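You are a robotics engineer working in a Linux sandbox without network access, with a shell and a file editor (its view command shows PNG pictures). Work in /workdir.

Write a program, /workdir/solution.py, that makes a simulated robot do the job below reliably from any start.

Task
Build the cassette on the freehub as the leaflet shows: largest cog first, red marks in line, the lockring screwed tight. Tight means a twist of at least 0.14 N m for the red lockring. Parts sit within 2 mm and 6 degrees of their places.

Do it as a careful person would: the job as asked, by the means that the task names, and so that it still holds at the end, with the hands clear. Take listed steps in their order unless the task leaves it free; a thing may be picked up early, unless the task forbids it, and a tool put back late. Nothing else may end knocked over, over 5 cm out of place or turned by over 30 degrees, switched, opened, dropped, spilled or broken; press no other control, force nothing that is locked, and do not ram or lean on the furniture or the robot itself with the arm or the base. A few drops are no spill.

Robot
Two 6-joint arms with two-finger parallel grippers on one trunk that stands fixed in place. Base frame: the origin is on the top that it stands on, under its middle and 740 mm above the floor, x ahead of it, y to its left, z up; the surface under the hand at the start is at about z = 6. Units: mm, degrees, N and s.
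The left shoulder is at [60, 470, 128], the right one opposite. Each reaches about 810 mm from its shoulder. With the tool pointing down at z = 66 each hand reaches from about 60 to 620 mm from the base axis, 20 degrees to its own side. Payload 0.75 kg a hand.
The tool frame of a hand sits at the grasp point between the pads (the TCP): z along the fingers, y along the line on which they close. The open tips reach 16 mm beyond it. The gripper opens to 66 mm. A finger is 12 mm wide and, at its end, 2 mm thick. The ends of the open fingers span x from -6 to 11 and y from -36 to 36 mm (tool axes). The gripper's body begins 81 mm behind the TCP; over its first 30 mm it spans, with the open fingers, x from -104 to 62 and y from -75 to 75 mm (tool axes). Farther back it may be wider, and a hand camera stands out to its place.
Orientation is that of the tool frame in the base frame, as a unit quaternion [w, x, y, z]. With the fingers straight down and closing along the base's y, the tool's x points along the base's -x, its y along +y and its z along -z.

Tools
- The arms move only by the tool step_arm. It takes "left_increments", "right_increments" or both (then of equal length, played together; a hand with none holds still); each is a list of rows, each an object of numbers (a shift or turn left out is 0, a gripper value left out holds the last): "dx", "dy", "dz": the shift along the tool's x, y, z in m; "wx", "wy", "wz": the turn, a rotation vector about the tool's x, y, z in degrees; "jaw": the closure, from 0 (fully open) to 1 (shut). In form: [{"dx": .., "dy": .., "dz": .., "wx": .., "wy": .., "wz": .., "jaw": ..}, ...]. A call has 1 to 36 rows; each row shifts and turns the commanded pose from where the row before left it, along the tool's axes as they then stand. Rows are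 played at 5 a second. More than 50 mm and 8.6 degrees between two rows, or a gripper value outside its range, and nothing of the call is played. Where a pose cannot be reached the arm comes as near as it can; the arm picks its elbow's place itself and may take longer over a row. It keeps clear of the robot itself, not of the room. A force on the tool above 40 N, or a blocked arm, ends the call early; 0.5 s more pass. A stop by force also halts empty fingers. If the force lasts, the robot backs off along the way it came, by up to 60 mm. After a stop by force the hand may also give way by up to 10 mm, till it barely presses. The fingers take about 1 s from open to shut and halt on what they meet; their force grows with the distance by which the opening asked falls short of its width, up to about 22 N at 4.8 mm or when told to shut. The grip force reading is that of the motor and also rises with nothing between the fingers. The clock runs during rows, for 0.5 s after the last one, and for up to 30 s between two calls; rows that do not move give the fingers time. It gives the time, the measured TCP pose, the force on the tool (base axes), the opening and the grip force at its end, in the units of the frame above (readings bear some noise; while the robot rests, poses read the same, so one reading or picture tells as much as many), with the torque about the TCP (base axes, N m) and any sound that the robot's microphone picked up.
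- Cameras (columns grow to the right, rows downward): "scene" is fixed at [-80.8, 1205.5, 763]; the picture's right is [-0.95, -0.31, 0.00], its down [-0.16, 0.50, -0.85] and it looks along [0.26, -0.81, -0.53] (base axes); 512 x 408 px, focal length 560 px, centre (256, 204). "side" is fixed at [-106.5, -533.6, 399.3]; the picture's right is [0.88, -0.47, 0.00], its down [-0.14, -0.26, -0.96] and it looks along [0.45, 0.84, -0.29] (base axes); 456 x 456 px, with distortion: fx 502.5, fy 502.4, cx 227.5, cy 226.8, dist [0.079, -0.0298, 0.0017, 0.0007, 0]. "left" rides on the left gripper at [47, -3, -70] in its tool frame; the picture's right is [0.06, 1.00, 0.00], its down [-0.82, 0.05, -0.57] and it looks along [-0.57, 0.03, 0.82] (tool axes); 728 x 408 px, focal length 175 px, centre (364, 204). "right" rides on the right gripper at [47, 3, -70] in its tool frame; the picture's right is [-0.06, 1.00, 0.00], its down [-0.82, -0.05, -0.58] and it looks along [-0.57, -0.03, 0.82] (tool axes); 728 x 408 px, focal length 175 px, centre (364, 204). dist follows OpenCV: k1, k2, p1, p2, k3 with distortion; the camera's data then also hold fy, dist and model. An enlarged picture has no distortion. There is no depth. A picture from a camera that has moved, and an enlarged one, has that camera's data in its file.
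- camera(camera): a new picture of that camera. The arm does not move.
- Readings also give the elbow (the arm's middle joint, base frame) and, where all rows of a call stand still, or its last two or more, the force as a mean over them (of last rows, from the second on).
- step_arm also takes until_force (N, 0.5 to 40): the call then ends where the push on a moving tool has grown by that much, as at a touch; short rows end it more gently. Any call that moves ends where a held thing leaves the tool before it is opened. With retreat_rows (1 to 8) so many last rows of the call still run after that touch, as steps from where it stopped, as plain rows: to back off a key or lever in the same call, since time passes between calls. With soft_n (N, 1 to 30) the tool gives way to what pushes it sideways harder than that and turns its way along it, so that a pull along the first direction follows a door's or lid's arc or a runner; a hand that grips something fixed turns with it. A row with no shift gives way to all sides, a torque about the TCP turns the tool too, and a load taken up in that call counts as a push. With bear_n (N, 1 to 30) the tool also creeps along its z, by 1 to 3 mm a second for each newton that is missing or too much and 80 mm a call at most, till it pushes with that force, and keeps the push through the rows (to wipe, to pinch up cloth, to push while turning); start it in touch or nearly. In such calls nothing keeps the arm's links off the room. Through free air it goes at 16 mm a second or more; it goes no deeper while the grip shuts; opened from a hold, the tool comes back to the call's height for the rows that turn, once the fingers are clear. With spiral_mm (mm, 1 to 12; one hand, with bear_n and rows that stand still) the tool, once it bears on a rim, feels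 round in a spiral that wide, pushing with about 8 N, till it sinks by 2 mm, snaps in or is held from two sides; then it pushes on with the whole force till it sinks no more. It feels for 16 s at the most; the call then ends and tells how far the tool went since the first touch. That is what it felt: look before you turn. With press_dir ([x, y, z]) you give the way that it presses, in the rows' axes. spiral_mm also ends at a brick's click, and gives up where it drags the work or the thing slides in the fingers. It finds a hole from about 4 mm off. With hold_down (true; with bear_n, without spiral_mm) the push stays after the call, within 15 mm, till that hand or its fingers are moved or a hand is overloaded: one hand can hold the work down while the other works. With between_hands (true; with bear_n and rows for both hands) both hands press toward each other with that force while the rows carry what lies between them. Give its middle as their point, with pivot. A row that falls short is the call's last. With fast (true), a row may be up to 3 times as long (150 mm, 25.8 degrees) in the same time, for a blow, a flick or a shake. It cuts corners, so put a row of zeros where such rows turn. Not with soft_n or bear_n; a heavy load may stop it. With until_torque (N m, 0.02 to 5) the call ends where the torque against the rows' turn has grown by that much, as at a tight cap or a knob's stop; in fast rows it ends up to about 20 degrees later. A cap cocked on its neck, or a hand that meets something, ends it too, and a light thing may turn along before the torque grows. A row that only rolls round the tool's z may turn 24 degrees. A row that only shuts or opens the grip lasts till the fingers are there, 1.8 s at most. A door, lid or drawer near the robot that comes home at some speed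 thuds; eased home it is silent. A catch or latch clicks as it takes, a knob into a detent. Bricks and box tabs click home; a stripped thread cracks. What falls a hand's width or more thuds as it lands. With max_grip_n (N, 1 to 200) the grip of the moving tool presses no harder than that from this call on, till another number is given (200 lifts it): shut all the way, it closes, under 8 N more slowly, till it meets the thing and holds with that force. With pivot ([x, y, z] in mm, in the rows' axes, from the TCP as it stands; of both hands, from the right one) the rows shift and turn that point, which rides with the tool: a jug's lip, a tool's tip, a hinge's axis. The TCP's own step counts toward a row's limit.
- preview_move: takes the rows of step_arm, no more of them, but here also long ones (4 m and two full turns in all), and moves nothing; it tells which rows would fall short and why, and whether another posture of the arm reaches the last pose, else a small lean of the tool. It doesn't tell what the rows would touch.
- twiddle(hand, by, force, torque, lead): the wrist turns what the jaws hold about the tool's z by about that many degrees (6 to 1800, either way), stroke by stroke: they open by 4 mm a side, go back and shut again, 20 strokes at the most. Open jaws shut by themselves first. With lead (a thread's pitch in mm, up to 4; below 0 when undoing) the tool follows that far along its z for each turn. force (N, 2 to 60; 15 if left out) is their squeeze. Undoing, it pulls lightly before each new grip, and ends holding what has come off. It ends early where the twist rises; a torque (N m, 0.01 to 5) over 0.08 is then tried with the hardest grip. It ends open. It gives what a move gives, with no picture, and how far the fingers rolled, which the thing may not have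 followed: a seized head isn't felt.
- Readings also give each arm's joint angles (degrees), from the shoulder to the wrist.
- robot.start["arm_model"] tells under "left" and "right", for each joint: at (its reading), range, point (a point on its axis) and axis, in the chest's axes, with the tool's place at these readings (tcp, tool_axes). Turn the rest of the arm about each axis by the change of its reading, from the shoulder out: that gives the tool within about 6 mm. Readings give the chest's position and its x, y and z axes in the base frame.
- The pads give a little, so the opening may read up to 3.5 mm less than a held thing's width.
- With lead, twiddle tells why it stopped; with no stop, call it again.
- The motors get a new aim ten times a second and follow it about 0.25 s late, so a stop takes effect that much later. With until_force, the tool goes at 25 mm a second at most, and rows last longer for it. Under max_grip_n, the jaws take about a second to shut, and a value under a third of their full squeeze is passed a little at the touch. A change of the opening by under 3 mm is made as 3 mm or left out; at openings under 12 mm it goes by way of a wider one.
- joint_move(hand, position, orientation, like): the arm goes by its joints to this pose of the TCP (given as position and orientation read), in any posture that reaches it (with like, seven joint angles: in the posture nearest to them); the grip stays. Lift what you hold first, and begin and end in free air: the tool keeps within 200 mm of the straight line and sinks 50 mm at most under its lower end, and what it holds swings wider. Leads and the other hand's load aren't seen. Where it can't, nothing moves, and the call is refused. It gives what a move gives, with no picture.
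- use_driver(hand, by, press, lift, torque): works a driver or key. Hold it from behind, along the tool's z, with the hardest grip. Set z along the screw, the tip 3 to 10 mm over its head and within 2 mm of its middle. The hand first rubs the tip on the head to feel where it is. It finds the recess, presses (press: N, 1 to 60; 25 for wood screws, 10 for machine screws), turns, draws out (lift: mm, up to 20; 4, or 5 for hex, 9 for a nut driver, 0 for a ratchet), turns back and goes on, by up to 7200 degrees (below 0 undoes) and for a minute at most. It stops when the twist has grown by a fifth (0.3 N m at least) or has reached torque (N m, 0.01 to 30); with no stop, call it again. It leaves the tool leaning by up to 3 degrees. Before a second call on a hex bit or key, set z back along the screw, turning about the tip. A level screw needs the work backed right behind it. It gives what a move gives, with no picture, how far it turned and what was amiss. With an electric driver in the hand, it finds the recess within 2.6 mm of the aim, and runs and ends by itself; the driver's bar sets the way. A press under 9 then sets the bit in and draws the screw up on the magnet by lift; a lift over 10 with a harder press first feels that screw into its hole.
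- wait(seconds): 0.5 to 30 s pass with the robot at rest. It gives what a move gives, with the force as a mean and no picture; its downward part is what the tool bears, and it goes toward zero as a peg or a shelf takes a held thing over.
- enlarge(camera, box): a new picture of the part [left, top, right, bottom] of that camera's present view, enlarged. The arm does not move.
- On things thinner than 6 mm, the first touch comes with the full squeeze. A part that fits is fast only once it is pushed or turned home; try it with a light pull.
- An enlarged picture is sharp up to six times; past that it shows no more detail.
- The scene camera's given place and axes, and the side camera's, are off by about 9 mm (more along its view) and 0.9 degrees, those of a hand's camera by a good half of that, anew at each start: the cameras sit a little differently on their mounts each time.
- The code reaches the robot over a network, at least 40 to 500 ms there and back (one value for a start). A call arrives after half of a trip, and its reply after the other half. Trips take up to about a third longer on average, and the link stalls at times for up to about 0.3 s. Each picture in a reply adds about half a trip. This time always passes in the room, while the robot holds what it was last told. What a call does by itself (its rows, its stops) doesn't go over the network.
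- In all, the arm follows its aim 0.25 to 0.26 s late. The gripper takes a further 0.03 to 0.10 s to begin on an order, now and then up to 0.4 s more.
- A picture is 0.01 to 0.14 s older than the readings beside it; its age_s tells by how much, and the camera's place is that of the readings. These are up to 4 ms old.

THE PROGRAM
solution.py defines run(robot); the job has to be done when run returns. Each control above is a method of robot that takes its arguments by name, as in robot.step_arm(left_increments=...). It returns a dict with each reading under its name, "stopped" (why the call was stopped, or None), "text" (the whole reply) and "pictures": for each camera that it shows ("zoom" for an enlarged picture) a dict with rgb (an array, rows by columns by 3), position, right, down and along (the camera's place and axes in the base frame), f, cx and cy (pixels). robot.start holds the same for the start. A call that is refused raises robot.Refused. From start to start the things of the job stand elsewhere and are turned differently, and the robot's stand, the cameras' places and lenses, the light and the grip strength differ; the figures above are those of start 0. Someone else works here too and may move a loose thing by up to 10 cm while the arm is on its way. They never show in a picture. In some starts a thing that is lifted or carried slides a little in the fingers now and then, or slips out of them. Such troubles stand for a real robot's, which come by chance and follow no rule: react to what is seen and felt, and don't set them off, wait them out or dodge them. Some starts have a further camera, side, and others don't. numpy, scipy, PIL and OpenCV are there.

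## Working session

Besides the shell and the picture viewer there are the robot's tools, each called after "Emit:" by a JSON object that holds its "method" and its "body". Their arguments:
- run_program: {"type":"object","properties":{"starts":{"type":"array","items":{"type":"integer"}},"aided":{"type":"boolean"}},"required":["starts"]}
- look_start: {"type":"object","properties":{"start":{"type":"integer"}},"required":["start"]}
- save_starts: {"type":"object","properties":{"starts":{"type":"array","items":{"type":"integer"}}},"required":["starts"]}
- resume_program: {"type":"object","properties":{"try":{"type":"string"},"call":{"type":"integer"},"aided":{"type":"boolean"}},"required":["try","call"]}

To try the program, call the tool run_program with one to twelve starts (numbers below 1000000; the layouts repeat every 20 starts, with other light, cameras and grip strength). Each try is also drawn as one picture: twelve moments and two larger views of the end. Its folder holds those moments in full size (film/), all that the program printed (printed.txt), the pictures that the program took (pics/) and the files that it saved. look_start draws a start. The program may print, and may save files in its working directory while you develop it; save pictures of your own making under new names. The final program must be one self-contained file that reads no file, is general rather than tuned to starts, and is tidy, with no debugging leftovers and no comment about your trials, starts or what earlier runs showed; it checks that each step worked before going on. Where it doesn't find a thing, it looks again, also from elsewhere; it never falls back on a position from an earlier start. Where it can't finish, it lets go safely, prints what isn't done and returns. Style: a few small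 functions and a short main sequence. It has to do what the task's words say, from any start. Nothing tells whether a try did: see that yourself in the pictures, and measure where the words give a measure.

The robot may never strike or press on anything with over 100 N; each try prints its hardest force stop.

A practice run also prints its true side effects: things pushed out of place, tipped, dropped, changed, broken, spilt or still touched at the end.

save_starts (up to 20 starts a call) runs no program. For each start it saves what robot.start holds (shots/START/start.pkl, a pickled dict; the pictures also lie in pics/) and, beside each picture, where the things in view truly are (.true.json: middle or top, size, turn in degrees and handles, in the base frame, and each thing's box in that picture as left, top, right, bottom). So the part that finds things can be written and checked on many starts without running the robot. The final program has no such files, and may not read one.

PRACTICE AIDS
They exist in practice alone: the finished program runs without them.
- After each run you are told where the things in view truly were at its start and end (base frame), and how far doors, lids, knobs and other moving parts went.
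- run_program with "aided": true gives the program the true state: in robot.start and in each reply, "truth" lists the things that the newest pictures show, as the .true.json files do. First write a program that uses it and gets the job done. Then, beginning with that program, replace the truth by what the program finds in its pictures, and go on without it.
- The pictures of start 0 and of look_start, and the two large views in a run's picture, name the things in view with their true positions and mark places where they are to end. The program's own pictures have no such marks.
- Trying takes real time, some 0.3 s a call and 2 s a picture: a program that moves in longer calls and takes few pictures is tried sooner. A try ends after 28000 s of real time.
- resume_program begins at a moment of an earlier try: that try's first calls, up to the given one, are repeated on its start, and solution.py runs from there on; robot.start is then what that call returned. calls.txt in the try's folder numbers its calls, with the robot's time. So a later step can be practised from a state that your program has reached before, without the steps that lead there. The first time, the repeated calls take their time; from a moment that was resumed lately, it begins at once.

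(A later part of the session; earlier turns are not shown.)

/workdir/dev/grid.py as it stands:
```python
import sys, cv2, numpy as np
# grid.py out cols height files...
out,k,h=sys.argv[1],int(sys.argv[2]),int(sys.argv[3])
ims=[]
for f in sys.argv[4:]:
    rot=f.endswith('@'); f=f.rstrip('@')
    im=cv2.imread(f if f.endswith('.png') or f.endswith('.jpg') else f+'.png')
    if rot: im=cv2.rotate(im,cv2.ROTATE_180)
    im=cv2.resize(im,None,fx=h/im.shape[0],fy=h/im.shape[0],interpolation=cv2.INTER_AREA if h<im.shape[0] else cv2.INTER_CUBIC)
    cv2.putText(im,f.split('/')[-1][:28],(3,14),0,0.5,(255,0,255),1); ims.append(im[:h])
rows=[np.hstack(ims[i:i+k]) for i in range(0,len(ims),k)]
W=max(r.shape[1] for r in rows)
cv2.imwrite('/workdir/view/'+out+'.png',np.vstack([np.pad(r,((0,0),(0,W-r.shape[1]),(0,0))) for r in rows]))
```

```bash
cd /workdir; cat v2/b_job.py
```

```text
TIPS = pose(TIP, DOWN)
VANTAGES = [(x, y) for x in (200, 330, 450) for y in (0, 200, 400)]
REST = {'left': pose([300, 400, 240], DOWN), 'right': pose([300, -330, 260], DOWN)}
WIDEST = 33
TWIST = 0.22


class Bench:
    """The freehub, the height of the stack on it, the parts that wait on their pegs, and all pegs."""

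    def __init__(self):
        self.hub, self.top, self.stock, self.pegs = None, SEAT, [], []
        self.back, self.depot = np.inf, None

    def views(self, hand, near):
        """Overhead pictures, the nearest to a pose first, with the waiting parts blanked out."""
        for spot in sorted(VANTAGES, key=lambda spot: norm(spot - near[:2, 3])):
            hand.travel(pose([*spot, 200], DOWN))
            pic = hand.picture(hand.enlarged([182, 0, 546, 204]))
            for part, W in self.stock:
                pic.hide(apply(W, polar(part.radius - 2, ROUND)))
            yield pic, pose([*(pic.lens[:2, 3] + 80 * pic.lens[:2, 2]), 0])

    def take_stock(self, hand, parts):
        missing = list(parts)
        for pic, under in self.views(hand, self.hub):
            for part in list(missing):
                W, share = pic.locate(part, under, 200, (), (22,), 1)
                if share > 0.85 and 10 < W[2, 3] < 32:
                    LOG(' stock', part.name, V(W), round(share, 2))
                    missing.remove(part)
                    self.stock.append((part, W))
                    self.pegs.append(W)
                    pic.hide(apply(W, polar(part.radius + 3, ROUND)))
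            if not missing:
                break
        if not self.stock:
            raise Failure('no parts are in sight')
        self.stock.sort(key=lambda entry: -norm(entry[1][:3, 3] - hand.shoulder))
        self.back = max(W[0, 3] for W in self.pegs)

    def draw(self, part):
        """Strike a part off the stock, and give its pose; the freehub's if it is not in stock."""
        for i, (kind, W) in enumerate(self.stock):
            if kind == part:
                del self.stock[i]
                return pose(W[:3, 3])
        return self.hub

    def clearance(self, point, W):
        """How far a point is from the nearest higher thing, other than what stands in the middle of a pose."""
        things = [(M, 19, 23) for M in self.pegs] + [(M, part.radius, 23) for part, M in self.stock]
        things += [(self.hub, 44, 5), (self.hub, 40 - (self.top - SEAT) / 2.4, TOP + self.top), (self.hub, 18, TOP)]
        return min([norm(point[:2] - M[:2, 3]) - radius for M, radius, top in things
                    if top > point[2] and norm(M[:2, 3] - W[:2, 3]) > 10] + [99])


def see_hub(hand, hub, span=6, guesses=(np.eye(4),)):
    """Look at the freehub from in front with an empty hand; gives the picture, the freehub's pose and its fit."""
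    hand.travel(hub @ pose([-35, 0, 30]) @ inv(TIPS))
    pic = hand.look(hub, 46 + span, -FOOT)
    found, share = pic.fit(hub_outline, pic.search(hub_outline, hub, span, guesses)[0], (4, 4, 4, 3, 3, 3), 3)
    if share > 0.5:
        hub = hand.level(found)
        pic.lens = hand.tool @ hand.camera
    return pic, hub, share


def find_hub(hand, bench):
    for pic, under in bench.views(hand, hand.tool):
        W, share = pic.locate(HUB_FOOT, under, 200, (), (TOP + FOOT,), 1)
        if share > 0.6:
            hub = see_hub(hand, pose([*W[:2, 3], TOP]), 30, variants(range(-20, 21, 10), (3,), (-6, 0, 6)))[1]
            pic, hub, share = see_hub(hand, hub)
            LOG('hub', V(hub), round(share, 2), snap='hub')
            if share > 0.6:
                return hub
    raise Failure('the freehub is not in sight')


def close_look(hand, bench, part, W, span=22):
    """Look at a part that is thought to lie near a pose."""
    height = max(W[2, 3], TOP * (norm(W[:2, 3] - bench.hub[:2, 3]) < 70)) + 45
    hand.travel(pose([*W[:2, 3], height]) @ inv(TIPS))
    pic = hand.look(W, part.radius + span + 3)
    found, share = pic.locate(part, W, span, (), (-5, 0, 5), 0.8)
    if share < 0.85:
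        found, share = pic.locate(part, pose(W[:3, 3]), span, (12, 24, 36), (-4, 4), 1)
    LOG('  found', V(found), round(share, 2), snap='found')
    if share < 0.7: KEEP('found', pic, part=part.name, W=W)
    return found if share > 0.55 else None


def guesses(hand, bench, part, near):
    """Where a part may lie: where it was last known, against the freehub, or anywhere else on the bench."""
    if near[2, 3] < 40:
        yield near
    for pic, under in bench.views(hand, near):
        KEEP('scan', pic, part=part.name, under=under, hub=bench.hub, top=bench.top)
        searches = [(under, 170, (), (3, 12, 21), 1), (under, 170, (15, 30), (10, 20), 1.4)]
        if norm(under[:2, 3] - bench.hub[:2, 3]) < 110:
            searches.append((bench.hub, 60, (15, 30, 45), range(-4, -56, -12), 1.4))
        for search in searches:
            W, share = pic.locate(part, *search)
            LOG('  scan', V(W), round(share, 2), snap='scan')
            if share > (0.45 if W[0, 3] < bench.back + 20 else 0.65):
                yield W


def find_depot(left, right, bench):
    """Show the right hand the shim's peg, on which it can later hand things over."""
    left.travel(REST['left'])
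    W = next((W for part, W in bench.stock if part is SHIM), bench.pegs[0])
    seen = close_look(right, bench, SHIM, W, 35)
    bench.depot = W if seen is None else right.level(seen)
    right.back = bench.back - 15
    right.travel(REST['right'])


def fetch(left, right, bench, part, W):
    """Have the right hand bring a part to the depot; gives where it then lies, or None."""
    left.travel(REST['left'])
    held, place = None, pose(bench.depot[:3, 3] + [0, 0, part.height + 1], turn(0, 0, 60))
    for attempt in range(4):
        W = close_look(right, bench, part, W, 55)
        held = None if W is None else take(right, bench, part, W, 7, 3 * attempt)
        if W is None or held is not None:
            break
    if held is not None:
        right.go(moved(right.tool, [-50, 0, 50]))
        set_down(right, place, held)
    right.travel(REST['right'])
    return None if held is None else place


def find(left, right, bench, part, near):
    for W in guesses(left, bench, part, near):
        if W[0, 3] > bench.back + 25 or norm((W[:3, 3] - left.shoulder)[:2]) > 660:
            W = fetch(left, right, bench, part, W)
        W = W if W is None else close_look(left, bench, part, W, 30)
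        if W is not None:
            return W
    raise Failure(f'the {part.name} is not in sight')


def unpeg(hand, part, W):
    """Tip a cog up with one slanted finger and shove it half off its peg, so that a finger finds room in its bore."""
    face, across = TIPS @ pose([0, 33, 8]), turn(0, 0, bearing(W[:3, 3] - hand.shoulder))
    beside = lambda inward, up: pose(W[:3, 3], across) @ pose([0, part.radius + 4 - inward, up - 2], turn(-20, 0, 0))
    hand.go(beside(-12, 35) @ inv(face))
    hand.settle(beside(-6, 17), face, 1.5, 2)
    seen, share = hand.see(part, W, 9, (), (-4, 0, 4))
    W = seen if share > 0.7 and tilt(seen) < 4 else W
    hand.settle(beside(-2.5, 7), face, 1.2, 2)
    hand.settle(beside(0, 0), face, 1, 1, 6)
    LOG('  under', offset(beside(0, 0), hand.tool @ face))
    hand.jaws(48, max_grip_n=3)
    for inward, up in ((0, 4), (1, 8), (8, 10), (18, 11), (10, 18)):
        hand.settle(beside(inward, up), face, 1.5, 1.2)
    hand.lift(20)
    hand.jaws(66)
    return W


def finger_ends(width):
    """The corners of both fingers' ends, from the middle between them."""
    return np.array([[x, y, 0] for x in (-5, 5) for y in (-width / 2 - 1, width / 2 + 1)])


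def choose_grip(hand, bench, part, W, depth, caprice):
    """The frame of the fingertips in a part's own, across its rim or astride its wall; the jaws' gap; how deep to go."""
    wide = part.radius > WIDEST
    middle, gap = ((BORE + part.radius - 1) / 2, part.radius - BORE + 8) if wide else (0, 2 * part.radius + 12)
    floor = apply(W, polar(part.radius, ROUND, -part.height))[:, 2].min()
    options = []
    for way in range(-110, 111, 10):
        for side in (1, -1):
            G = W @ spin(0, 0, way) @ pose([0, side * middle, 0])
            heading, slope = bearing(G[:3, 0]), np.degrees(np.arcsin(G[2, 1]))
            upright = pose(G[:3, 3], turn(0, 0, heading) @ turn(slope - np.clip(slope, -12, 12), 0, 0))
            tips = moved(G if wide and tilt(W) < 32 else upright, [0, 0, 30]) @ inv(TIPS)
            tips = hand.within_reach(tips, -tips[:3, 1]) @ TIPS
            tips[:3, 3] = G[:3, 3]
            ends = apply(tips, finger_ends(gap))
            room = ends[:, 2].min() - floor if floor < 12 else 99
            deep = min(depth, room + 1)
            cost = (abs(heading) + abs(way) * bool(part.teeth)) / 4 + 2 * tilt(inv(W) @ tips) + 8 * max(0, depth + 3 - room)
            cost += 3 * abs(slope) * (not wide) + sum(3 * max(0, 6 - bench.clearance(p - [0, 0, deep], W)) for p in ends)
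            options.append((cost + 999 * (abs(heading) > 110) + caprice * np.random.rand(), inv(W) @ tips, gap, deep))
    return min(options, key=lambda option: option[0])[1:]


def take(hand, bench, part, W, depth, caprice):
    """Pick a part up; gives its pose in the hand, or None."""
    grip, gap, depth = choose_grip(hand, bench, part, W, depth, caprice)
    over = lambda up, aside=0: moved(W @ grip, up * W[:3, 2] - aside * (W @ grip)[:3, 0] * [1, 1, 0])
    hand.go(over(30) @ inv(TIPS))
    hand.jaws(gap)
    for up, span, tilts, heights in ((14, 9, (5, 10), (-4, 0, 4)), (5, 3, (), (0,))):
        hand.settle(over(up), TIPS)
        seen, share = hand.see(part, W, span, tilts, heights)
        LOG('  near', V(seen), round(share, 2), 'grip', V(grip), snap='near' if up == 5 or share < 0.6 else None)
        if share < 0.5:
            KEEP('near', LAST['pic'], part=part.name, W=W)
            return None
        W = seen if part.teeth else seen @ spin(0, 0, bearing(W[:3, 0]) - bearing(seen[:3, 0]))
    if 29 < part.radius < WIDEST:
        hand.settle(over(5, 16), TIPS, 1.5, 2, 3)
        hand.settle(over(-depth, 16), TIPS, 1, 1)
    ok = hand.settle(over(-depth), TIPS, 1, 0.6, 6)
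    LOG('  down', ok, round(depth, 1), offset(over(-depth), hand.tool @ TIPS)[:3], hand.force)
    hand.jaws(0, max_grip_n=200)
    held, origin = inv(hand.tool) @ W, hand.tool
    if hand.gap > 10 and hand.lift(22, 5):
        W, share = hand.see(part, hand.tool @ held, 5, (5, 10), (-3, 0))
        LOG('  lifted', V(inv(hand.tool @ TIPS) @ W), round(share, 2), hand.gap, snap='lifted')
        if hand.gap > 10 and share > 0.55:
            unturn = 0 if part.teeth else bearing((hand.tool @ TIPS)[:3, 0]) - bearing(W[:3, 0])
            return inv(hand.tool) @ W @ spin(0, 0, unturn)
        hand.go(moved(origin, [0, 0, 6]))
    LOG('  no grip', hand.gap)
    let_go(hand)


def let_go(hand):
    hand.jaws(hand.gap + 10)
    hand.lift(20)
    hand.jaws(66)


def set_down(hand, W, held):
    hand.travel(moved(W, [0, 0, 25]) @ inv(held))
    hand.settle(moved(W, [0, 0, 2]), held, 2, 2)
    LOG('  set down', V(hand.tool @ held), hand.force, hand.gap)
    let_go(hand)


def carry(hand, hub, part, held):
    """Carry a part low to the freehub's side and then up over it; False if it has left the hand."""
    for step in (25, 12, 8):
        W = hand.tool @ held
        away = (W[:3, 3] - hub[:3, 3]) * [1, 1, 0]
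        inward, low = -away * max(0, 1 - (part.radius + 60) / norm(away)), [0, 0, max(0, 68 - W[2, 3])]
        way = [moved(W, low), moved(W, inward + low), moved(W, inward + [0, 0, TOP + 32 + part.height - W[2, 3]])]
        there = hand.go(*[M @ inv(held) for M in way + [hub @ pose([0, 0, part.height + 32])]], step=step)
        if there or hand.gap < 10:
            return hand.gap > 10
    return False


def centre(hand, bench, part, held):
    """Centre a part just over the freehub; False if it is not seen in the hand."""
    hub, crown = bench.hub, cog(11).outline(None) + np.eye(10)[2] * bench.top
    over = lambda up: hub @ pose([0, 0, part.height + up])
    outline = (lambda eye: np.vstack([hub_outline(eye), crown])) if part is LOCKRING else hub_outline
    hand.settle(over(12), held, 1, 2)
    for k in range(8):
        pic = hand.look(hub, 50, -FOOT)
        W, share = pic.fit(part.outline, hand.tool @ held, (1, 1, 1, 1, 1, 1 if part.teeth else 0.1), 1.5, part.rough)
        share /= part.clarity
        if k == 0 or share < 0.6:
            W, share = pic.locate(part, hand.tool @ held, 4, (5, 10), (-6, -3, 0))
        if share < 0.6:
            W, share = pic.locate(part, hand.tool @ held, 10, (12, 24, 36), range(-12, 7, 6), 0.8)
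        held = inv(hand.tool) @ W
        KEEP('over', pic, part=part.name, W=W, hub=hub, k=k)
        LOG('   held', V(inv(TIPS) @ held), round(share, 2), snap='held' if k == 0 else None)
        if hand.gap < 10 or share < 0.45:
            return False
        body = apply(W, np.vstack([polar(part.radius + 0.5, ROUND, z) for z in (0, -min(part.height, 6))]))
        pic.hide(body) if part is LOCKRING else pic.hide(body, apply(W, polar(BORE, ROUND, -1)))
        guess = pic.search(outline, hub, 8, variants(heights=(-3, 0, 3)))[0] if k == 0 else hub
        hub, seen = pic.fit(outline, guess, (2, 2, 2, 1, 1, 0.5))
        tips = apply(inv(held), TIP + np.outer([1, -1], [0, hand.gap / 2, 0]))
        up = 1.5 + max([0] + [-z - part.height for x, y, z in tips if np.hypot(x, y) < 17])
        miss, slack = offset(W, over(up)), 0.25 if part.teeth else 0.45
        LOG('   hub', V(hub), round(seen, 2), 'miss', miss, CALLS[0], snap='hubtop' if k == 1 else None)
        if norm(miss[:2]) < slack and abs(miss[2]) < 1.3 and norm(miss[3:]) < 2.5:
            break
        hand.ease(over(up), held, slack - 0.1)
    LOG('  RELEASE', part.name, miss, 'up', round(up, 1), 'tool', V(hand.tool @ TIPS)[3:], k)
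    return True


def inspect(hand, bench, part):
    """Look at the freehub. Gives whether the part is seated, and else the pose in which it hangs on it, if it does."""
    pic, bench.hub, share = see_hub(hand, bench.hub)
    hub, top = bench.hub, bench.top + part.height
    KEEP('seat', pic, part=part.name, hub=hub, top=top)
    LOG('  hub', V(hub), round(share, 2))
    if part is LOCKRING:
        W, share = pic.locate(part, hub, 12, (6, 12, 18), range(4, 15, 2), 0.7)
        LOG('  LOCK', V(inv(hub) @ W), round(share, 2), snap='lock')
        miss = offset(W, hub)
        return share > 0.55 and norm(miss[:2]) < 2.5 and miss[2] < 8.5 and tilt(W) < 5, W if share > 0.55 else None
    whole, seat = pic.image.copy(), hub @ pose([0, 0, top])
    pic.hide(apply(hub, np.vstack([polar(17.3, ROUND), polar(17.3, ROUND, top)])))
    W = pic.search(part.outline, seat, 0, variants(tooth_turns(part)))[0]
    W, share = pic.fit(part.outline, W, (0.4, 0.4, 1.5, 1, 1, 3 if part.teeth else 0.1), 1)
    LOG('  SEAT', part.name, V(inv(seat) @ W), round(share, 2), snap='seat')
    if share > (0.4 if part.teeth else 0.2) and abs(W[2, 3] - seat[2, 3]) < 1.5 and tilt(W) < 2:
        return True, W
    pic.image = whole
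    W, share = pic.locate(part, hub, 3, (9, 18), np.arange(2, top - 1, -3), 0.7)
    if share < 0.65:
        steep = pic.locate(part, hub, 15, (15, 30, 45), (1, -5, -11), 1)
        W, share = max((W, share), steep, key=lambda found: found[1])
    LOG('  HUNG', V(inv(hub) @ W), round(share, 2), snap='hung')
    return False, W if share > 0.45 else None


def press(hand, bench, part, W):
    """Level a part that hangs askew with two fingertips, drawing it toward its high side and turning it into line."""
    hub = bench.hub
    uphill = np.r_[W[2, :2] @ W[:2, :2].T, 0] if tilt(W) > 2 else (hub - W)[:3, 3] * [1, 1, 0]
    twist = np.clip(1.3 * bearing((inv(W) @ hub)[:3, 0]), -20, 20) * bool(part.teeth)
    off = norm((hub - W)[:2, 3])
    over = lambda z, aside, turned=0: pose(W[:3, 3] + aside * uphill / norm(uphill) + [0, 0, z],
                                           turn(0, 0, bearing(uphill) % 180 - 90 + turned))
    above = max(28, hub[2, 3] - W[2, 3] + 10)
    hand.jaws(np.clip(2 * part.radius - 16, 38, 46))
    hand.go(over(above + 8, 0) @ inv(TIPS))
    hand.settle(over(14, 0), TIPS, 1.5, 2)
    seen, share = hand.see(part, W, 6)
    W = moved(W, seen[:3, 3] - W[:3, 3]) if share > 0.5 else W
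    lowest = max(-3, hub[2, 3] + bench.top + part.height - W[2, 3])
    for z, aside, turned in ((7, -1, 0), (1.5, 0, 0), (0, off + 1.5, 0), (lowest, off + 1, twist)):
        hand.settle(over(z, aside, turned), TIPS, 1, 1, 3)
        LOG('  press', round(z, 1), offset(over(z, aside, turned), hand.tool @ TIPS)[:3], hand.force)
    hand.go(over(above, 0) @ inv(TIPS))
    hand.jaws(66)


def tighten(hand, W):
    """Screw the lockring home, stroke by stroke; True once it stands the full twist without turning on."""
    grip, turned = pose([2, 0, TIP[2]], DOWN), 0
    over = lambda up: pose(W[:3, 3] + [0, 0, up], turn(0, 0, bearing((hand.tool @ TIPS)[:3, 0])))
    hand.go(over(12) @ inv(grip))
    for _ in range(9):
        hand.jaws(54)
        hand.roll(hand.joints[-1] - 140, 22)
        for up in (2, -4.5) if turned == 0 else (-4.5,):
            seen, share = hand.see(LOCKRING, W, 5, (), (-2, 0, 2))
            W = seen if share > 0.6 else W
            hand.settle(over(up), grip, 0.8, 0.6, 6)
        hand.jaws(0, max_grip_n=200)
        before, gap = hand.joints[-1], hand.gap
        firm = not hand.roll(24, 3, until_torque=TWIST)
        LOG(' stroke', V(W), round(share, 2), gap, firm, before - hand.joints[-1], hand.reply['left_wrist_torque'], hand.force, txt(hand.reply), snap='stroke')
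        if firm and turned > 540 and hand.gap > 30:
            return True
        hand.roll(255, 12, until_torque=TWIST)
        turned += before - hand.joints[-1]
        LOG('  turned', turned, hand.reply['left_wrist_torque'], hand.force, txt(hand.reply))
    return False


def fit_part(left, right, bench, part):
    """Get one part onto the stack; gives its pose there."""
    near, hung = bench.draw(part), None
    for attempt in range(10):
        LOG(part.name, attempt, left.reply['time'], CALLS[0])
        near = find(left, right, bench, part, near) if hung is None else hung
        peg = min(range(len(bench.pegs)), key=lambda i: norm(bench.pegs[i] - pose(near[:3, 3])))
        if part.radius > WIDEST and norm((bench.pegs[peg] - near)[:2, 3]) < (25 if tilt(near) < 4 else 14):
            bench.pegs[peg] = pose(unpeg(left, part, near if tilt(near) < 4 else bench.pegs[peg])[:3, 3])
            near = bench.pegs[peg] @ spin(0, 0, bearing(near[:3, 3] - left.shoulder)) @ pose([0, -23, -2], turn(20, 0, 0))
            continue
        depth = 4.5 if part.radius > WIDEST else np.clip(part.height - bench.top, 3, 8)
        held = take(left, bench, part, near, depth, 6 * attempt)
        if held is None and hung is None:
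            continue
        if held is not None:
            if carry(left, bench.hub, part, held) and centre(left, bench, part, held) or left.gap < 10:
                near = left.tool
                let_go(left)
            else:
                set_down(left, near, held)
        for presses in range(4):
            seated, hung = inspect(left, bench, part)
            if seated:
                bench.top = (hung - bench.hub)[2, 3] if part.teeth else bench.top + part.height - 0.1
                return hung
            if hung is None or part is LOCKRING or presses == 3:
                break
            if norm((hung - bench.hub)[:2, 3]) > (6 if part.radius > WIDEST else 3):
                break
            press(left, bench, part, hung)
    raise Failure(f'the {part.name} does not go on')


def screw_on(left, right, bench):
    tight = tighten(left, fit_part(left, right, bench, LOCKRING))
    let_go(left)
    left.roll(left.joints[-1] - 45, 22)
    if not tight:
        raise Failure('the lockring does not get tight')
    LOG('  final', inspect(left, bench, LOCKRING)[0])


def run(robot):
    left, right, bench = Hand(robot, 'left'), Hand(robot, 'right', 580), Bench()
    left.calibrate()
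    right.calibrate()
    try:
        right.travel(REST['right'])
        bench.hub = find_hub(left, bench)
        parts = [SHIM] + [part for teeth in range(19, 10, -1) for part in (cog(teeth), SPACER)][:-1]
        bench.take_stock(left, parts)
        find_depot(left, right, bench)
        for part in parts[:PARTS[0]]:
            fit_part(left, right, bench, part)
        screw_on(left, right, bench)
        left.travel(REST['left'])
        LOG('DONE', left.reply['time'], CALLS[0])
    except Failure as failure:
        LOG('FAILED', failure)
```

```bash
cd /workdir; cat v2/dbg.py; cat v2/mk.sh; cat v2/sm.py; cat v2/lg.sh; cat v2/seg.sh
```

```text
# ---------------- dev only
import pickle, time, sys
np.set_printoptions(precision=2, suppress=True, linewidth=200)
LAST={}; COUNT=[0]; VERB=[0]; CALLS=[0]
def V(M): return offset(M,np.eye(4))
_fit=Picture.fit
def _dfit(self,outline,W,*a,**k):
    W2,q=_fit(self,outline,W,*a,**k); LAST.update(pic=self,outline=outline,W=W2,q=q); return W2,q
Picture.fit=_dfit
_init=Picture.__init__
def _dinit(self,shot,lens): _init(self,shot,lens); self.raw=shot['rgb']
Picture.__init__=_dinit
def overlay(pic,outline,W,im=None):
    if im is None:
        im=pic.raw[...,::-1].copy(); m=np.isnan(pic.image[...,0]); im[m]=(im[m]*.7+[40,0,0]).astype('u1')
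    e=outline(apply(inv(W),pic.lens[:3,3])); u,n,at,seen,found,glow=pic.edges(e,W,2)
    for (x,y),g,s in zip(u,found&(abs(at)<1),seen):
        if s and 0<=x<im.shape[1]-1 and 0<=y<im.shape[0]-1: cv2.circle(im,(int(round(x)),int(round(y))),1,(0,255,0) if g else (255,0,255),-1)
    return im
_locate=Picture.locate
def _dlocate(self,part,*a,**k):
    W,q=_locate(self,part,*a,**k); LAST.update(pic=self,outline=part.outline,W=W,q=q); return W,q
Picture.locate=_dlocate
def snap(name):
    COUNT[0]+=1; cv2.imwrite(f'{COUNT[0]:03d}_{name}.jpg',overlay(LAST['pic'],LAST['outline'],LAST['W']))
def side(robot,name,X,half=60,cam='side'):
    if cam not in robot.start['pictures']: cam='scene'
    w=robot.start['pictures'][cam]; p=Picture(w,lens_pose(w)); u=p.pixels(np.array(X,float)); h=half*w['f']/norm(p.lens[:3,3]-X); H,W=w['rgb'].shape[:2]
    r=robot.enlarge(camera=cam,box=[int(v) for v in (max(0,u[0]-h),max(0,u[1]-h),min(W,u[0]+h),min(H,u[1]+h))])
    COUNT[0]+=1; cv2.imwrite(f'{COUNT[0]:03d}_{name}.jpg',r['pictures']['zoom']['rgb'][...,::-1])
    return r
_note=Hand.note
def _dnote(self,reply):
    self.reply=reply; CALLS[0]+=1
    if reply.get('stopped'): LOG('   STOP',self.side,reply['stopped'],reply[self.side+'_position'])
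    r=_note(self,reply)
    if hasattr(self,'aim'):
        with open('trace.pkl','ab') as f: pickle.dump((self.side,reply['time'],self.aim,self.read,self.joints,self.force,self.gap,self.jacobian(),sys._getframe(2).f_code.co_name),f)
    return r
Hand.note=_dnote
def txt(r): return [l for l in r['text'].split('\n') if not l.startswith(('left','right','chest','time'))]
def state(h,tag):
    r=h.reply; s=h.side
    print(tag,'t',r['time'],'p',h.read[:3,3],'lag',offset(h.read,h.aim),'F',r[s+'_wrist_force'],'gap',h.gap,r[s+'_finger_force'],txt(r))
def pack(pic): return dict(jpg=cv2.imencode('.png',pic.raw)[1],mask=cv2.imencode('.png',np.isnan(pic.image[...,0]).astype('u1'))[1],f=pic.f,centre=pic.centre,lens=pic.lens)
def unpack(d):
    p=Picture(dict(rgb=cv2.imdecode(d['jpg'],1),f=d['f'],cx=d['centre'][0]+.5,cy=d['centre'][1]+.5),d['lens']); p.image[cv2.imdecode(d['mask'],0)>0]=np.nan; return p
def keep(tag,pic,**kw):
    with open('kept.pkl','ab') as f: pickle.dump(dict(tag=tag,pic=pack(pic),**kw),f)
def kept(path):
    out=[]
    with open(path,'rb') as f:
        while True:
            try: out.append(pickle.load(f))
            except EOFError: return out
_snap=snap
def LOG(*a,snap=None):
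    if snap: _snap(snap)
    with open('log.txt','a') as f: print(*a,f'#{COUNT[0]}' if snap else '',file=f)
KEEP=keep
PARTS=[99]
cd /workdir/v2 && cat a_base.py b_job.py dbg.py "$@" > ../solution.py && python -m py_compile ../solution.py && echo ok
import sys,re,glob
def nums(l): return [float(x) for x in re.findall(r'-?\d+\.\d*',l[l.index('['):l.index(']')])]
for d in sorted(glob.glob(f'/workdir/runs/{sys.argv[1]}_start*'),key=lambda d:int(d.split('start')[1])):
    print('==',d[14:]); out=[]; t=''
    for l in open(d+'/log.txt'):
        n=re.search(r'#(\d+)',l); n='#'+n.group(1) if n else ''
        m=re.match(r'(\d+-tooth cog|spacer|gold shim|lockring) (\d+) ([\d.]+) (\d+)',l); s=l.strip()
        if m:
            if m.group(2)=='0': out.append(['\n'+m.group(1)[:2],'c'+m.group(4)])
            else: out[-1].append('|')
        elif not out:
            if s.startswith(('STOP','FAIL')): print(s[:100])
        elif s.startswith('lifted'): v=nums(l); out[-1].append(f'z{v[2]:.1f}'+(f'/t{(v[3]**2+v[4]**2)**.5:.0f}' if abs(v[3])+abs(v[4])>3 else ''))
        elif s.startswith('no grip'): out[-1].append('NOGRIP')
        elif s.startswith('STOP'): out[-1].append('DROP' if 'left the tool' in s else 'STOP:'+s[30:80])
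        elif s.startswith('RELEASE'): v=nums(l); out[-1].append(f'm{(v[0]**2+v[1]**2)**.5:.2f}k{s.split()[-1]}')
        elif s.startswith('SEAT'): out[-1].append('s'+l[l.index(']')+1:].split()[0]+n)
        elif s.startswith('HUNG'): v=nums(l); out[-1].append(f'H({v[0]:.0f},{v[1]:.0f},{v[2]:.0f},t{(v[3]**2+v[4]**2)**.5:.0f})'+l[l.index(']')+1:].split()[0])
        elif s.startswith('press 7'): out[-1].append('PRESS')
        elif s.startswith('scan'): out[-1].append('scan'+l[l.index(']')+1:].split()[0]+n)
        elif s.startswith(('found','near')) and float(l[l.index(']')+1:].split()[0])<.65: out[-1].append(s[:4]+l[l.index(']')+1:].split()[0]+n)
        elif s.startswith(('FAILED','DONE','!')): out.append(['\n'+s])
    quiet=len(sys.argv)>2
    for o in out:
        line=' '.join(o)
        if quiet and len(o)==5 and o[4][0]=='s': print(o[0][1:]+'✓',end=' ')
        else: print(line if not quiet else line+'\n',end='')
    print()
# lg.sh run pattern : filtered logs of a run's tries
for d in /workdir/runs/$1_start*; do echo "== $d"; grep -E "$2" $d/log.txt | sed -E 's/ +/ /g; s/\[ /[/g' | cut -c1-${3:-120}; done
# seg.sh run start from-regex nth count
awk -v re="$3" -v n=$4 -v c=$5 '$0~re{k++} k>=n&&c-->0' /workdir/runs/$1_start$2/log.txt | sed -E 's/ +/ /g; s/\[ /[/g; s/stopped in row/row/; s/the commanded pose is now the measured one//' | cut -c1-${6:-125}
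```

```bash
cd /workdir; python v2/sm.py 039 q | cut -c1-260; cat v2/hung.py; ls shots | head; python - <<'E'
import json,glob
f=sorted(glob.glob('/workdir/shots/*/pics/*left*.true.json'))[:1] or sorted(glob.glob('/workdir/shots/*/*.true.json'))[:1]
print(f); print(open(f[0]).read()[:700])
E
```

```text
== 039_start20
go✓ 
19 c49 | z1.8/t3 m0.21k1 s1.0#15
sp✓ 
18 c154 | z3.0 m0.14k2 s0.81#28
sp✓ 
17 c275 | z3.6 m0.18k1 s0.82#41
sp✓ 
16 c396 | z5.1 m0.14k1 s0.76#54
sp✓ 15✓ sp✓ 14✓ sp✓ 13✓ sp✓ 12✓ sp✓ 11✓ 
lo c926 scan0#115 scan0#116 scan0#117 scan0#118 scan0#119 scan0#120 scan0#121 scan0#122 scan0#123 scan0#124 scan0#125 scan0#126 scan1.02#127 z2.4/t38 NOGRIP |

FAILED the way of the left hand is blocked

== 039_start21
go✓ 
19 c55 | z2.3 m0.17k4 s0.99#15

sp c150 z5.6/t31 m0.44k3 s0.03#21 H(-4,-0,-5,t7)0.75 | near0.54#23 near0.26#24 s0.08#25 H(-4,-0,-5,t8)0.73 | near0.55#27 near0.25#28 s0.03#29 H(-4,-0,-5,t7)0.8 | near0.54#31 near0.23#32 s0.03#33 H(-4,-0,-5,t7)0.79 | near0.54#35 near0.21#36 s0.04#37 H(-4,-0,-5,

FAILED the spacer does not go on

== 039_start22
go✓ 
19 c54 | z4.8 m0.15k3 s0.07#15 H(-0,-0,-5,t10)0.96 PRESS s0.99#17
sp✓ 
18 c192 | z5.6/t4 m0.18k2 s0.82#30
sp✓ 
17 c279 | z4.6 m0.05k1 s0.8#43

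sp c351 z11.0 m0.21k3 s0.03#49 H(1,-1,-5,t18)0.7 PRESS s0.39#51

16 c417 | z5.4 m0.16k2 s0.76#58
sp✓ 15✓ sp✓ 14✓ sp✓ 13✓ 
sp c884 foun0.44#95 scan0.71#96 foun0.47#97 scan0.74#98 foun0.46#99 scan0.74#100 foun0.52#101 scan0.74#102 foun0.6#103 near0.56#104 near0.54#105 STOP:ft hand): the force on the tool passed its limit a NOGRIP | foun0.64#106 near0.36#107 | near0.34#109 | foun0.6

FAILED the spacer does not go on

== 039_start23
go✓ 
19 c44 | z3.7 m0.24k2 s0.99#15

sp c102 z1.8/t31 m0.36k1 s0.01#21 H(1,0,-4,t13)0.77 PRESS s0.33#23

18 c157 | z2.4 m0.07k1 s0.82#30
sp✓ 
17 c250 | z3.6 m0.20k1 s0.08#43 H(-0,-0,-1,t12)0.94 PRESS s0.08#45 H(0,-0,-2,t11)0.92 PRESS s0.79#47
sp✓ 
16 c394 | z4.1 DROP s0.13#58 H(-14,1,-10,t45)0.29 | scan0.93#60 z4.7 DROP s0.11#64 H(-2,2,-25,t2)0.31 | scan0.98#66 NOGRIP | NOGRIP | z1.4 m0.20k1 s0.75#76

sp c525 z6.7/t13 m0.33k1 s0.04#82 H(0,-0,-5,t15)0.72 PRESS s0.31#84
15✓ sp✓ 14✓ sp✓ 13✓ sp✓ 12✓ sp✓ 11✓ 
lo c991 scan0#139 scan0#140 scan0#141 scan0#142 scan0#143 scan0#144 scan0#145 scan1.12#146 z3.1/t3 z5.5/t3 m0.36k4 STOP:eft hand): the torque grew by the amount asked; th STOP:ft hand): the torque grew by the amount asked; the

DONE 2449.8 1144

== 039_start24
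go✓ 
19 c57 | z5.1 m0.06k2 s0.99#15
sp✓ 
18 c197 | z4.0 m0.03k2 s0.84#28
sp✓ 
17 c334 | z4.1 m0.20k1 s0.16#41 H(-0,-0,-5,t9)0.95 PRESS s0.8#43
sp✓ 
16 c446 | z5.0 m0.14k2 s0.17#56 H(-0,-1,-1,t13)0.96 PRESS s0.73#58
sp✓ 15✓ sp✓ 14✓ sp✓ 13✓ 
sp c778 near0.6 near0.57#96 STOP:ft hand): the force on the tool passed its limit a NOGRIP | near0.38#98 | near0.38#100 | near0.38#102 | foun0.51#103 scan0.74#104 foun0.6#105 near0.3#106 | scan0.76#107 foun0.59#108 near0.25#109 | foun0.64#110 near0.46#111 | sc

FAILED the spacer does not go on

== 039_start25
go✓ 
19 c52 | z5.1 m0.17k4 s0.13#15 H(-0,-0,-1,t11)0.88 PRESS s0.99#17
sp✓ 
18 c247 | z4.8/t9 m0.15k2 s0.82#30

sp c357 z7.8/t13 m0.10k1 s0.07#36 H(1,0,-5,t11)0.7 PRESS s0.04#38 H(-0,-0,-4,t16)0.79 PRESS s0.28#40

17 c427 | z4.7 m0.25k7 s0.1#47 H(-0,-1,-1,t13)0.91 PRESS s0.75#49

sp c801 z2.5/t4 m0.14k2 s0.06#55 H(1,0,-5,t10)0.7 PRESS s0.32#57

16 c857 | z5.2 m2.91k7 s0.12#64 H(-3,1,2,t16)0.86 PRESS s0.15#66 H(-0,-0,-1,t12)0.88 PRESS s0.74#68
sp✓ 15✓ sp✓ 14✓ 
sp c1377 z7.5 m0.27k1 s0.07#98 H(-0,0,-8,t45)0.69 PRESS s0.33#100
13✓ sp✓ 12✓ sp✓ 11✓ 
lo c1694 scan0#131 scan0#132 scan0#133 scan0#134 scan0#135 scan0#136 scan0#137 scan0#138 scan0#139 scan0#140 scan0#141 scan1.02#142 near0#144 | foun0#145 scan0#146 scan0#147 scan0#148 scan0#149 scan0#150 scan0#151 scan0#152 scan0#153 scan0#154 scan0#155 scan0#

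FAILED the lockring is not in sight

== 039_start26

go c19 z6.9 m0.45k1 s0.0#9 H(1,-0,-6,t15)1.31 PRESS s0.54#11

19 c58 | z1.3 m0.20k2 s0.99#18
sp✓ 
18 c177 | z4.8/t2 m0.24k2 s0.89#31
sp✓ 
17 c295 | z2.6 m0.16k4 s0.78#44
sp✓ 
16 c430 | z4.9 m0.22k2 s0.74#57
sp✓ 15✓ sp✓ 14✓ sp✓ 13✓ 
sp c869 foun0.47#94 scan0.78#95 foun0.64#96 near0.36#97 | scan0.77#98 foun0.37#99 scan0.79#100 near0.28#102 | foun0.59#103 near0.23#104 | scan0.77#105 foun0.6#106 near0.4#107 | scan0.81#108 foun0.62#109 near0.4#110 | near0.36#112 | foun0.61#113 near0.44#114 | 

FAILED the spacer does not go on

== 039_start27

go c17 z10.4 m0.14k1 s0.0#8 H(1,1,-6,t16)1.2 PRESS s0.68#10

19 c72 | z4.3 m0.06k1 s0.97#17
sp✓ 
18 c162 | z4.3 m0.23k1 s0.89#30
sp✓ 
17 c262 | z4.9 m0.06k3 s0.86#43
sp✓ 
16 c409 | z4.5 m0.07k1 s0.83#56
sp✓ 15✓ sp✓ 14✓ sp✓ 13✓ sp✓ 12✓ sp✓ 11✓ 
lo c845 scan0#117 scan0#118 scan0#119 scan0#120 scan0#121 scan0#122 scan0#123 scan0#124 scan0#125 scan0#126 scan0#127 scan0#128 scan0#129 scan0#130 scan0#131 scan0#132 scan0#133 scan0#134 scan0.98#135 z5.9/t33 z7.9 m0.27k2 STOP:eft hand): the torque grew by th

DONE 1808.7 976

== 039_start28
go✓ 
19 c49 | z5.0 m0.06k3 s0.08#15 H(-0,-0,-4,t8)0.88 PRESS s1.0#17
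sp✓ 
18 c184 | z4.3 m0.17k3 s0.84#30
sp✓ 
17 c323 | z4.2 m2.21k7 s0.1#43 H(-2,2,2,t13)0.85 PRESS s0.84#45

sp c729 z6.2 m0.44k3 s0.0#51 H(-6,-2,-6,t39)0.42 | scan0.53#53 foun0.59#54 near0.47#55 | foun0.64#56 near0.47#57 | foun0.61#58 near0.51#59 near0.37#60 | foun0.59#61 near0.45#62 | foun0.64#63 near0.56#64 near0.54#65 STOP:ft hand): the force on the tool passed i

FAILED the spacer does not go on

== 039_start29
go✓ 
19 c57 | z3.8 m0.10k2 s0.98#15
sp✓ 
18 c180 | z5.1 m0.18k1 s0.85#28
sp✓ 
17 c316 | z5.5 m0.21k1 s0.84#41
sp✓ 
16 c414 | z5.3 m0.14k1 s0.76#54
sp✓ 15✓ sp✓ 14✓ 
sp c703 z7.9 m0.30k1 s0.11#84 H(1,0,-5,t15)0.83 PRESS s0.32#86
13✓ sp✓ 12✓ sp✓ 
11 c932 z5.0 m0.13k2 s0.35#116 H(0,0,0,t5)0.78 PRESS s0.83#118

lo c1011 scan0#119 scan0#120 scan0#121 scan0#122 scan0#123 scan0#124 scan0#125 scan0#126 scan0#127 scan0.93#128 z6.7/t31 m0.27k3 STOP:eft hand): the torque grew by the amount asked; th STOP:ft hand): the torque grew by the amount asked; the

DONE 2151.6 1128

import sys,re,glob
import numpy as np
def nums(l,k=0):
    s=re.findall(r'\[([^\]]*)\]',l)[k]; return np.array([float(x) for x in re.findall(r'-?\d+\.\d*',s)])
ok={}
for r in sys.argv[1:]:
  for d in sorted(glob.glob(f'/workdir/runs/{r}_start*')):
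    rel=None
    for l in open(d+'/log.txt'):
        s=l.strip()
        if s.startswith('held'): held=nums(l)
        if s.startswith('RELEASE'): rel=(s.split()[1][:2],nums(l),float(s.split('up')[1].split()[0]),nums(l,1),held); n=0
        elif s.startswith('HUNG') and rel:
            v=nums(l); p,m,up,tool,h=rel; down=np.array([v[4],-v[3]])
            print(d[-7:],p,'miss',m[:3].round(1),m[3:].round(1),'up',up,'head',round(tool[2]),'side',round(h[1]),'| hung',v[:3].round(1),'down',round(np.degrees(np.arctan2(down[1],down[0]))),'t',round(np.hypot(*down)),'yaw',round(v[5])); rel=None
        elif s.startswith(('spacer','gold','1','lock','DONE')) and rel: ok.setdefault('wide' if rel[0] in('19','18','17','16') else 'cog' if rel[0][0]=='1' else rel[0],[]).append(np.r_[rel[1],rel[2]]); rel=None
for k,v in ok.items(): v=np.array(v); print(k,len(v),v.mean(0).round(2),v.std(0).round(2))
0
1
10
11
12
13
14
15
16
17
['/workdir/shots/0/pics/000_left.true.json']
{"time_s": 0.0, "things": [{"name": "gold base shim", "centre": [295.0, 30.0, 21.0], "size": [41.0, 42.0, 2.0], "yaw": -90.0, "tilt": 0, "foot_top_z": [20.0, 22.0], "box": [177, 74, 213, 110]}, {"name": "nineteen-tooth cog", "centre": [245.0, 355.0, 21.0], "size": [79.0, 80.0, 2.0], "yaw": -98.0, "tilt": 0, "foot_top_z": [20.0, 22.0], "box": [406, 5, 474, 91]}, {"name": "black cog spacer", "centre": [225.0, 100.0, 21.0], "size": [41.0, 42.0, 3.0], "yaw": -90.0, "tilt": 0, "foot_top_z": [20.0, 23.0], "box": [202, 0, 244, 47]}, {"name": "eighteen-tooth cog", "centre": [455.0, 145.0, 21.0], "size": [75.0, 76.0, 2.0], "yaw": -91.0, "tilt": 0, "foot_top_z": [20.0, 22.0], "box": [281, 174, 322, 20
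```

```bash
cd /workdir; python dev/grid.py out 3 380 runs/039_start21/020_*.jpg runs/039_start21/021_*.jpg runs/039_start21/022_*.jpg runs/039_start28/05[012]_*.jpg; python v2/hung.py 039 038 037 2>/dev/null | grep -E " sp | go |^sp|^go|^cog|^wide" | cut -c1-170
```

```text
start21 sp miss [ 0.3 -0.3  0.8] [-0.3 -0.2  0.2] up 1.5 head 2 side 0 | hung [-4.4 -0.2 -5.1] down -174 t 7 yaw 0
start22 sp miss [-0.1  0.2  0.8] [-0.   0.1 -0.2] up 1.5 head 0 side 0 | hung [ 0.9 -1.  -5.2] down -110 t 18 yaw -1
start23 sp miss [-0.4 -0.1  0.7] [-0.4 -0.4 -0. ] up 1.5 head 0 side 0 | hung [ 0.7  0.4 -4.3] down 157 t 13 yaw 0
start23 sp miss [-0.3  0.2  0.5] [ 0.1  0.2 -0.3] up 1.5 head 0 side 0 | hung [ 0.4 -0.4 -5. ] down -159 t 15 yaw 0
start25 sp miss [-0.   0.1  0.4] [ 0.1 -0.2 -0.5] up 1.5 head -2 side 0 | hung [ 0.8  0.  -5.3] down -178 t 11 yaw 0
start25 sp miss [-0.1  0.1 -1.2] [0.5 0.4 0.1] up 1.5 head -2 side 0 | hung [ 0.8  0.  -4.9] down -177 t 10 yaw 0
start25 sp miss [-0.3 -0.   0.6] [-0.8 -0.6  0.2] up 1.5 head -2 side 0 | hung [-0.1  0.  -8.1] down -176 t 45 yaw -2
start26 go miss [-0.2 -0.4 -0. ] [-0.2  0.  -0.2] up 1.5 head 2 side 0 | hung [ 0.9 -0.3 -6.4] down -132 t 15 yaw 2
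start27 go miss [ 0.1  0.1 -0.6] [0.3 0.1 0.1] up 1.5 head 1 side 0 | hung [ 0.9  0.7 -5.8] down 112 t 16 yaw 1
start28 sp miss [-0.4  0.1 -0.6] [0.5 0.1 0.2] up 1.5 head -3 side 0 | hung [-6.1 -2.2 -5.6] down -131 t 39 yaw 0
start29 sp miss [-0.3  0.1  0.7] [-0.4  0.5 -0.2] up 1.5 head 2 side 0 | hung [ 0.6  0.2 -5.1] down -179 t 15 yaw 1
_start1 go miss [-0.3 -0.2  0.1] [-0.2 -0.2 -0.2] up 1.5 head 1 side 0 | hung [ 0.6  0.2 -6.4] down 177 t 18 yaw -1
go 11 [ 0.04  0.04 -0.32  0.09  0.08  0.07  1.5 ] [0.19 0.16 0.36 0.18 0.24 0.18 0.  ]
wide 37 [-0.01  0.02 -0.4   0.08  0.08 -0.01  3.38] [0.12 0.09 0.45 0.32 0.24 0.41 1.33]
sp 53 [-0.03  0.07 -0.08  0.1  -0.09 -0.14  1.5 ] [0.17 0.17 0.43 0.32 0.31 0.24 0.  ]
cog 33 [ 0.05 -0.02 -0.13  0.05 -0.1   0.03  1.5 ] [0.11 0.09 0.49 0.46 0.4  0.23 0.  ]
```

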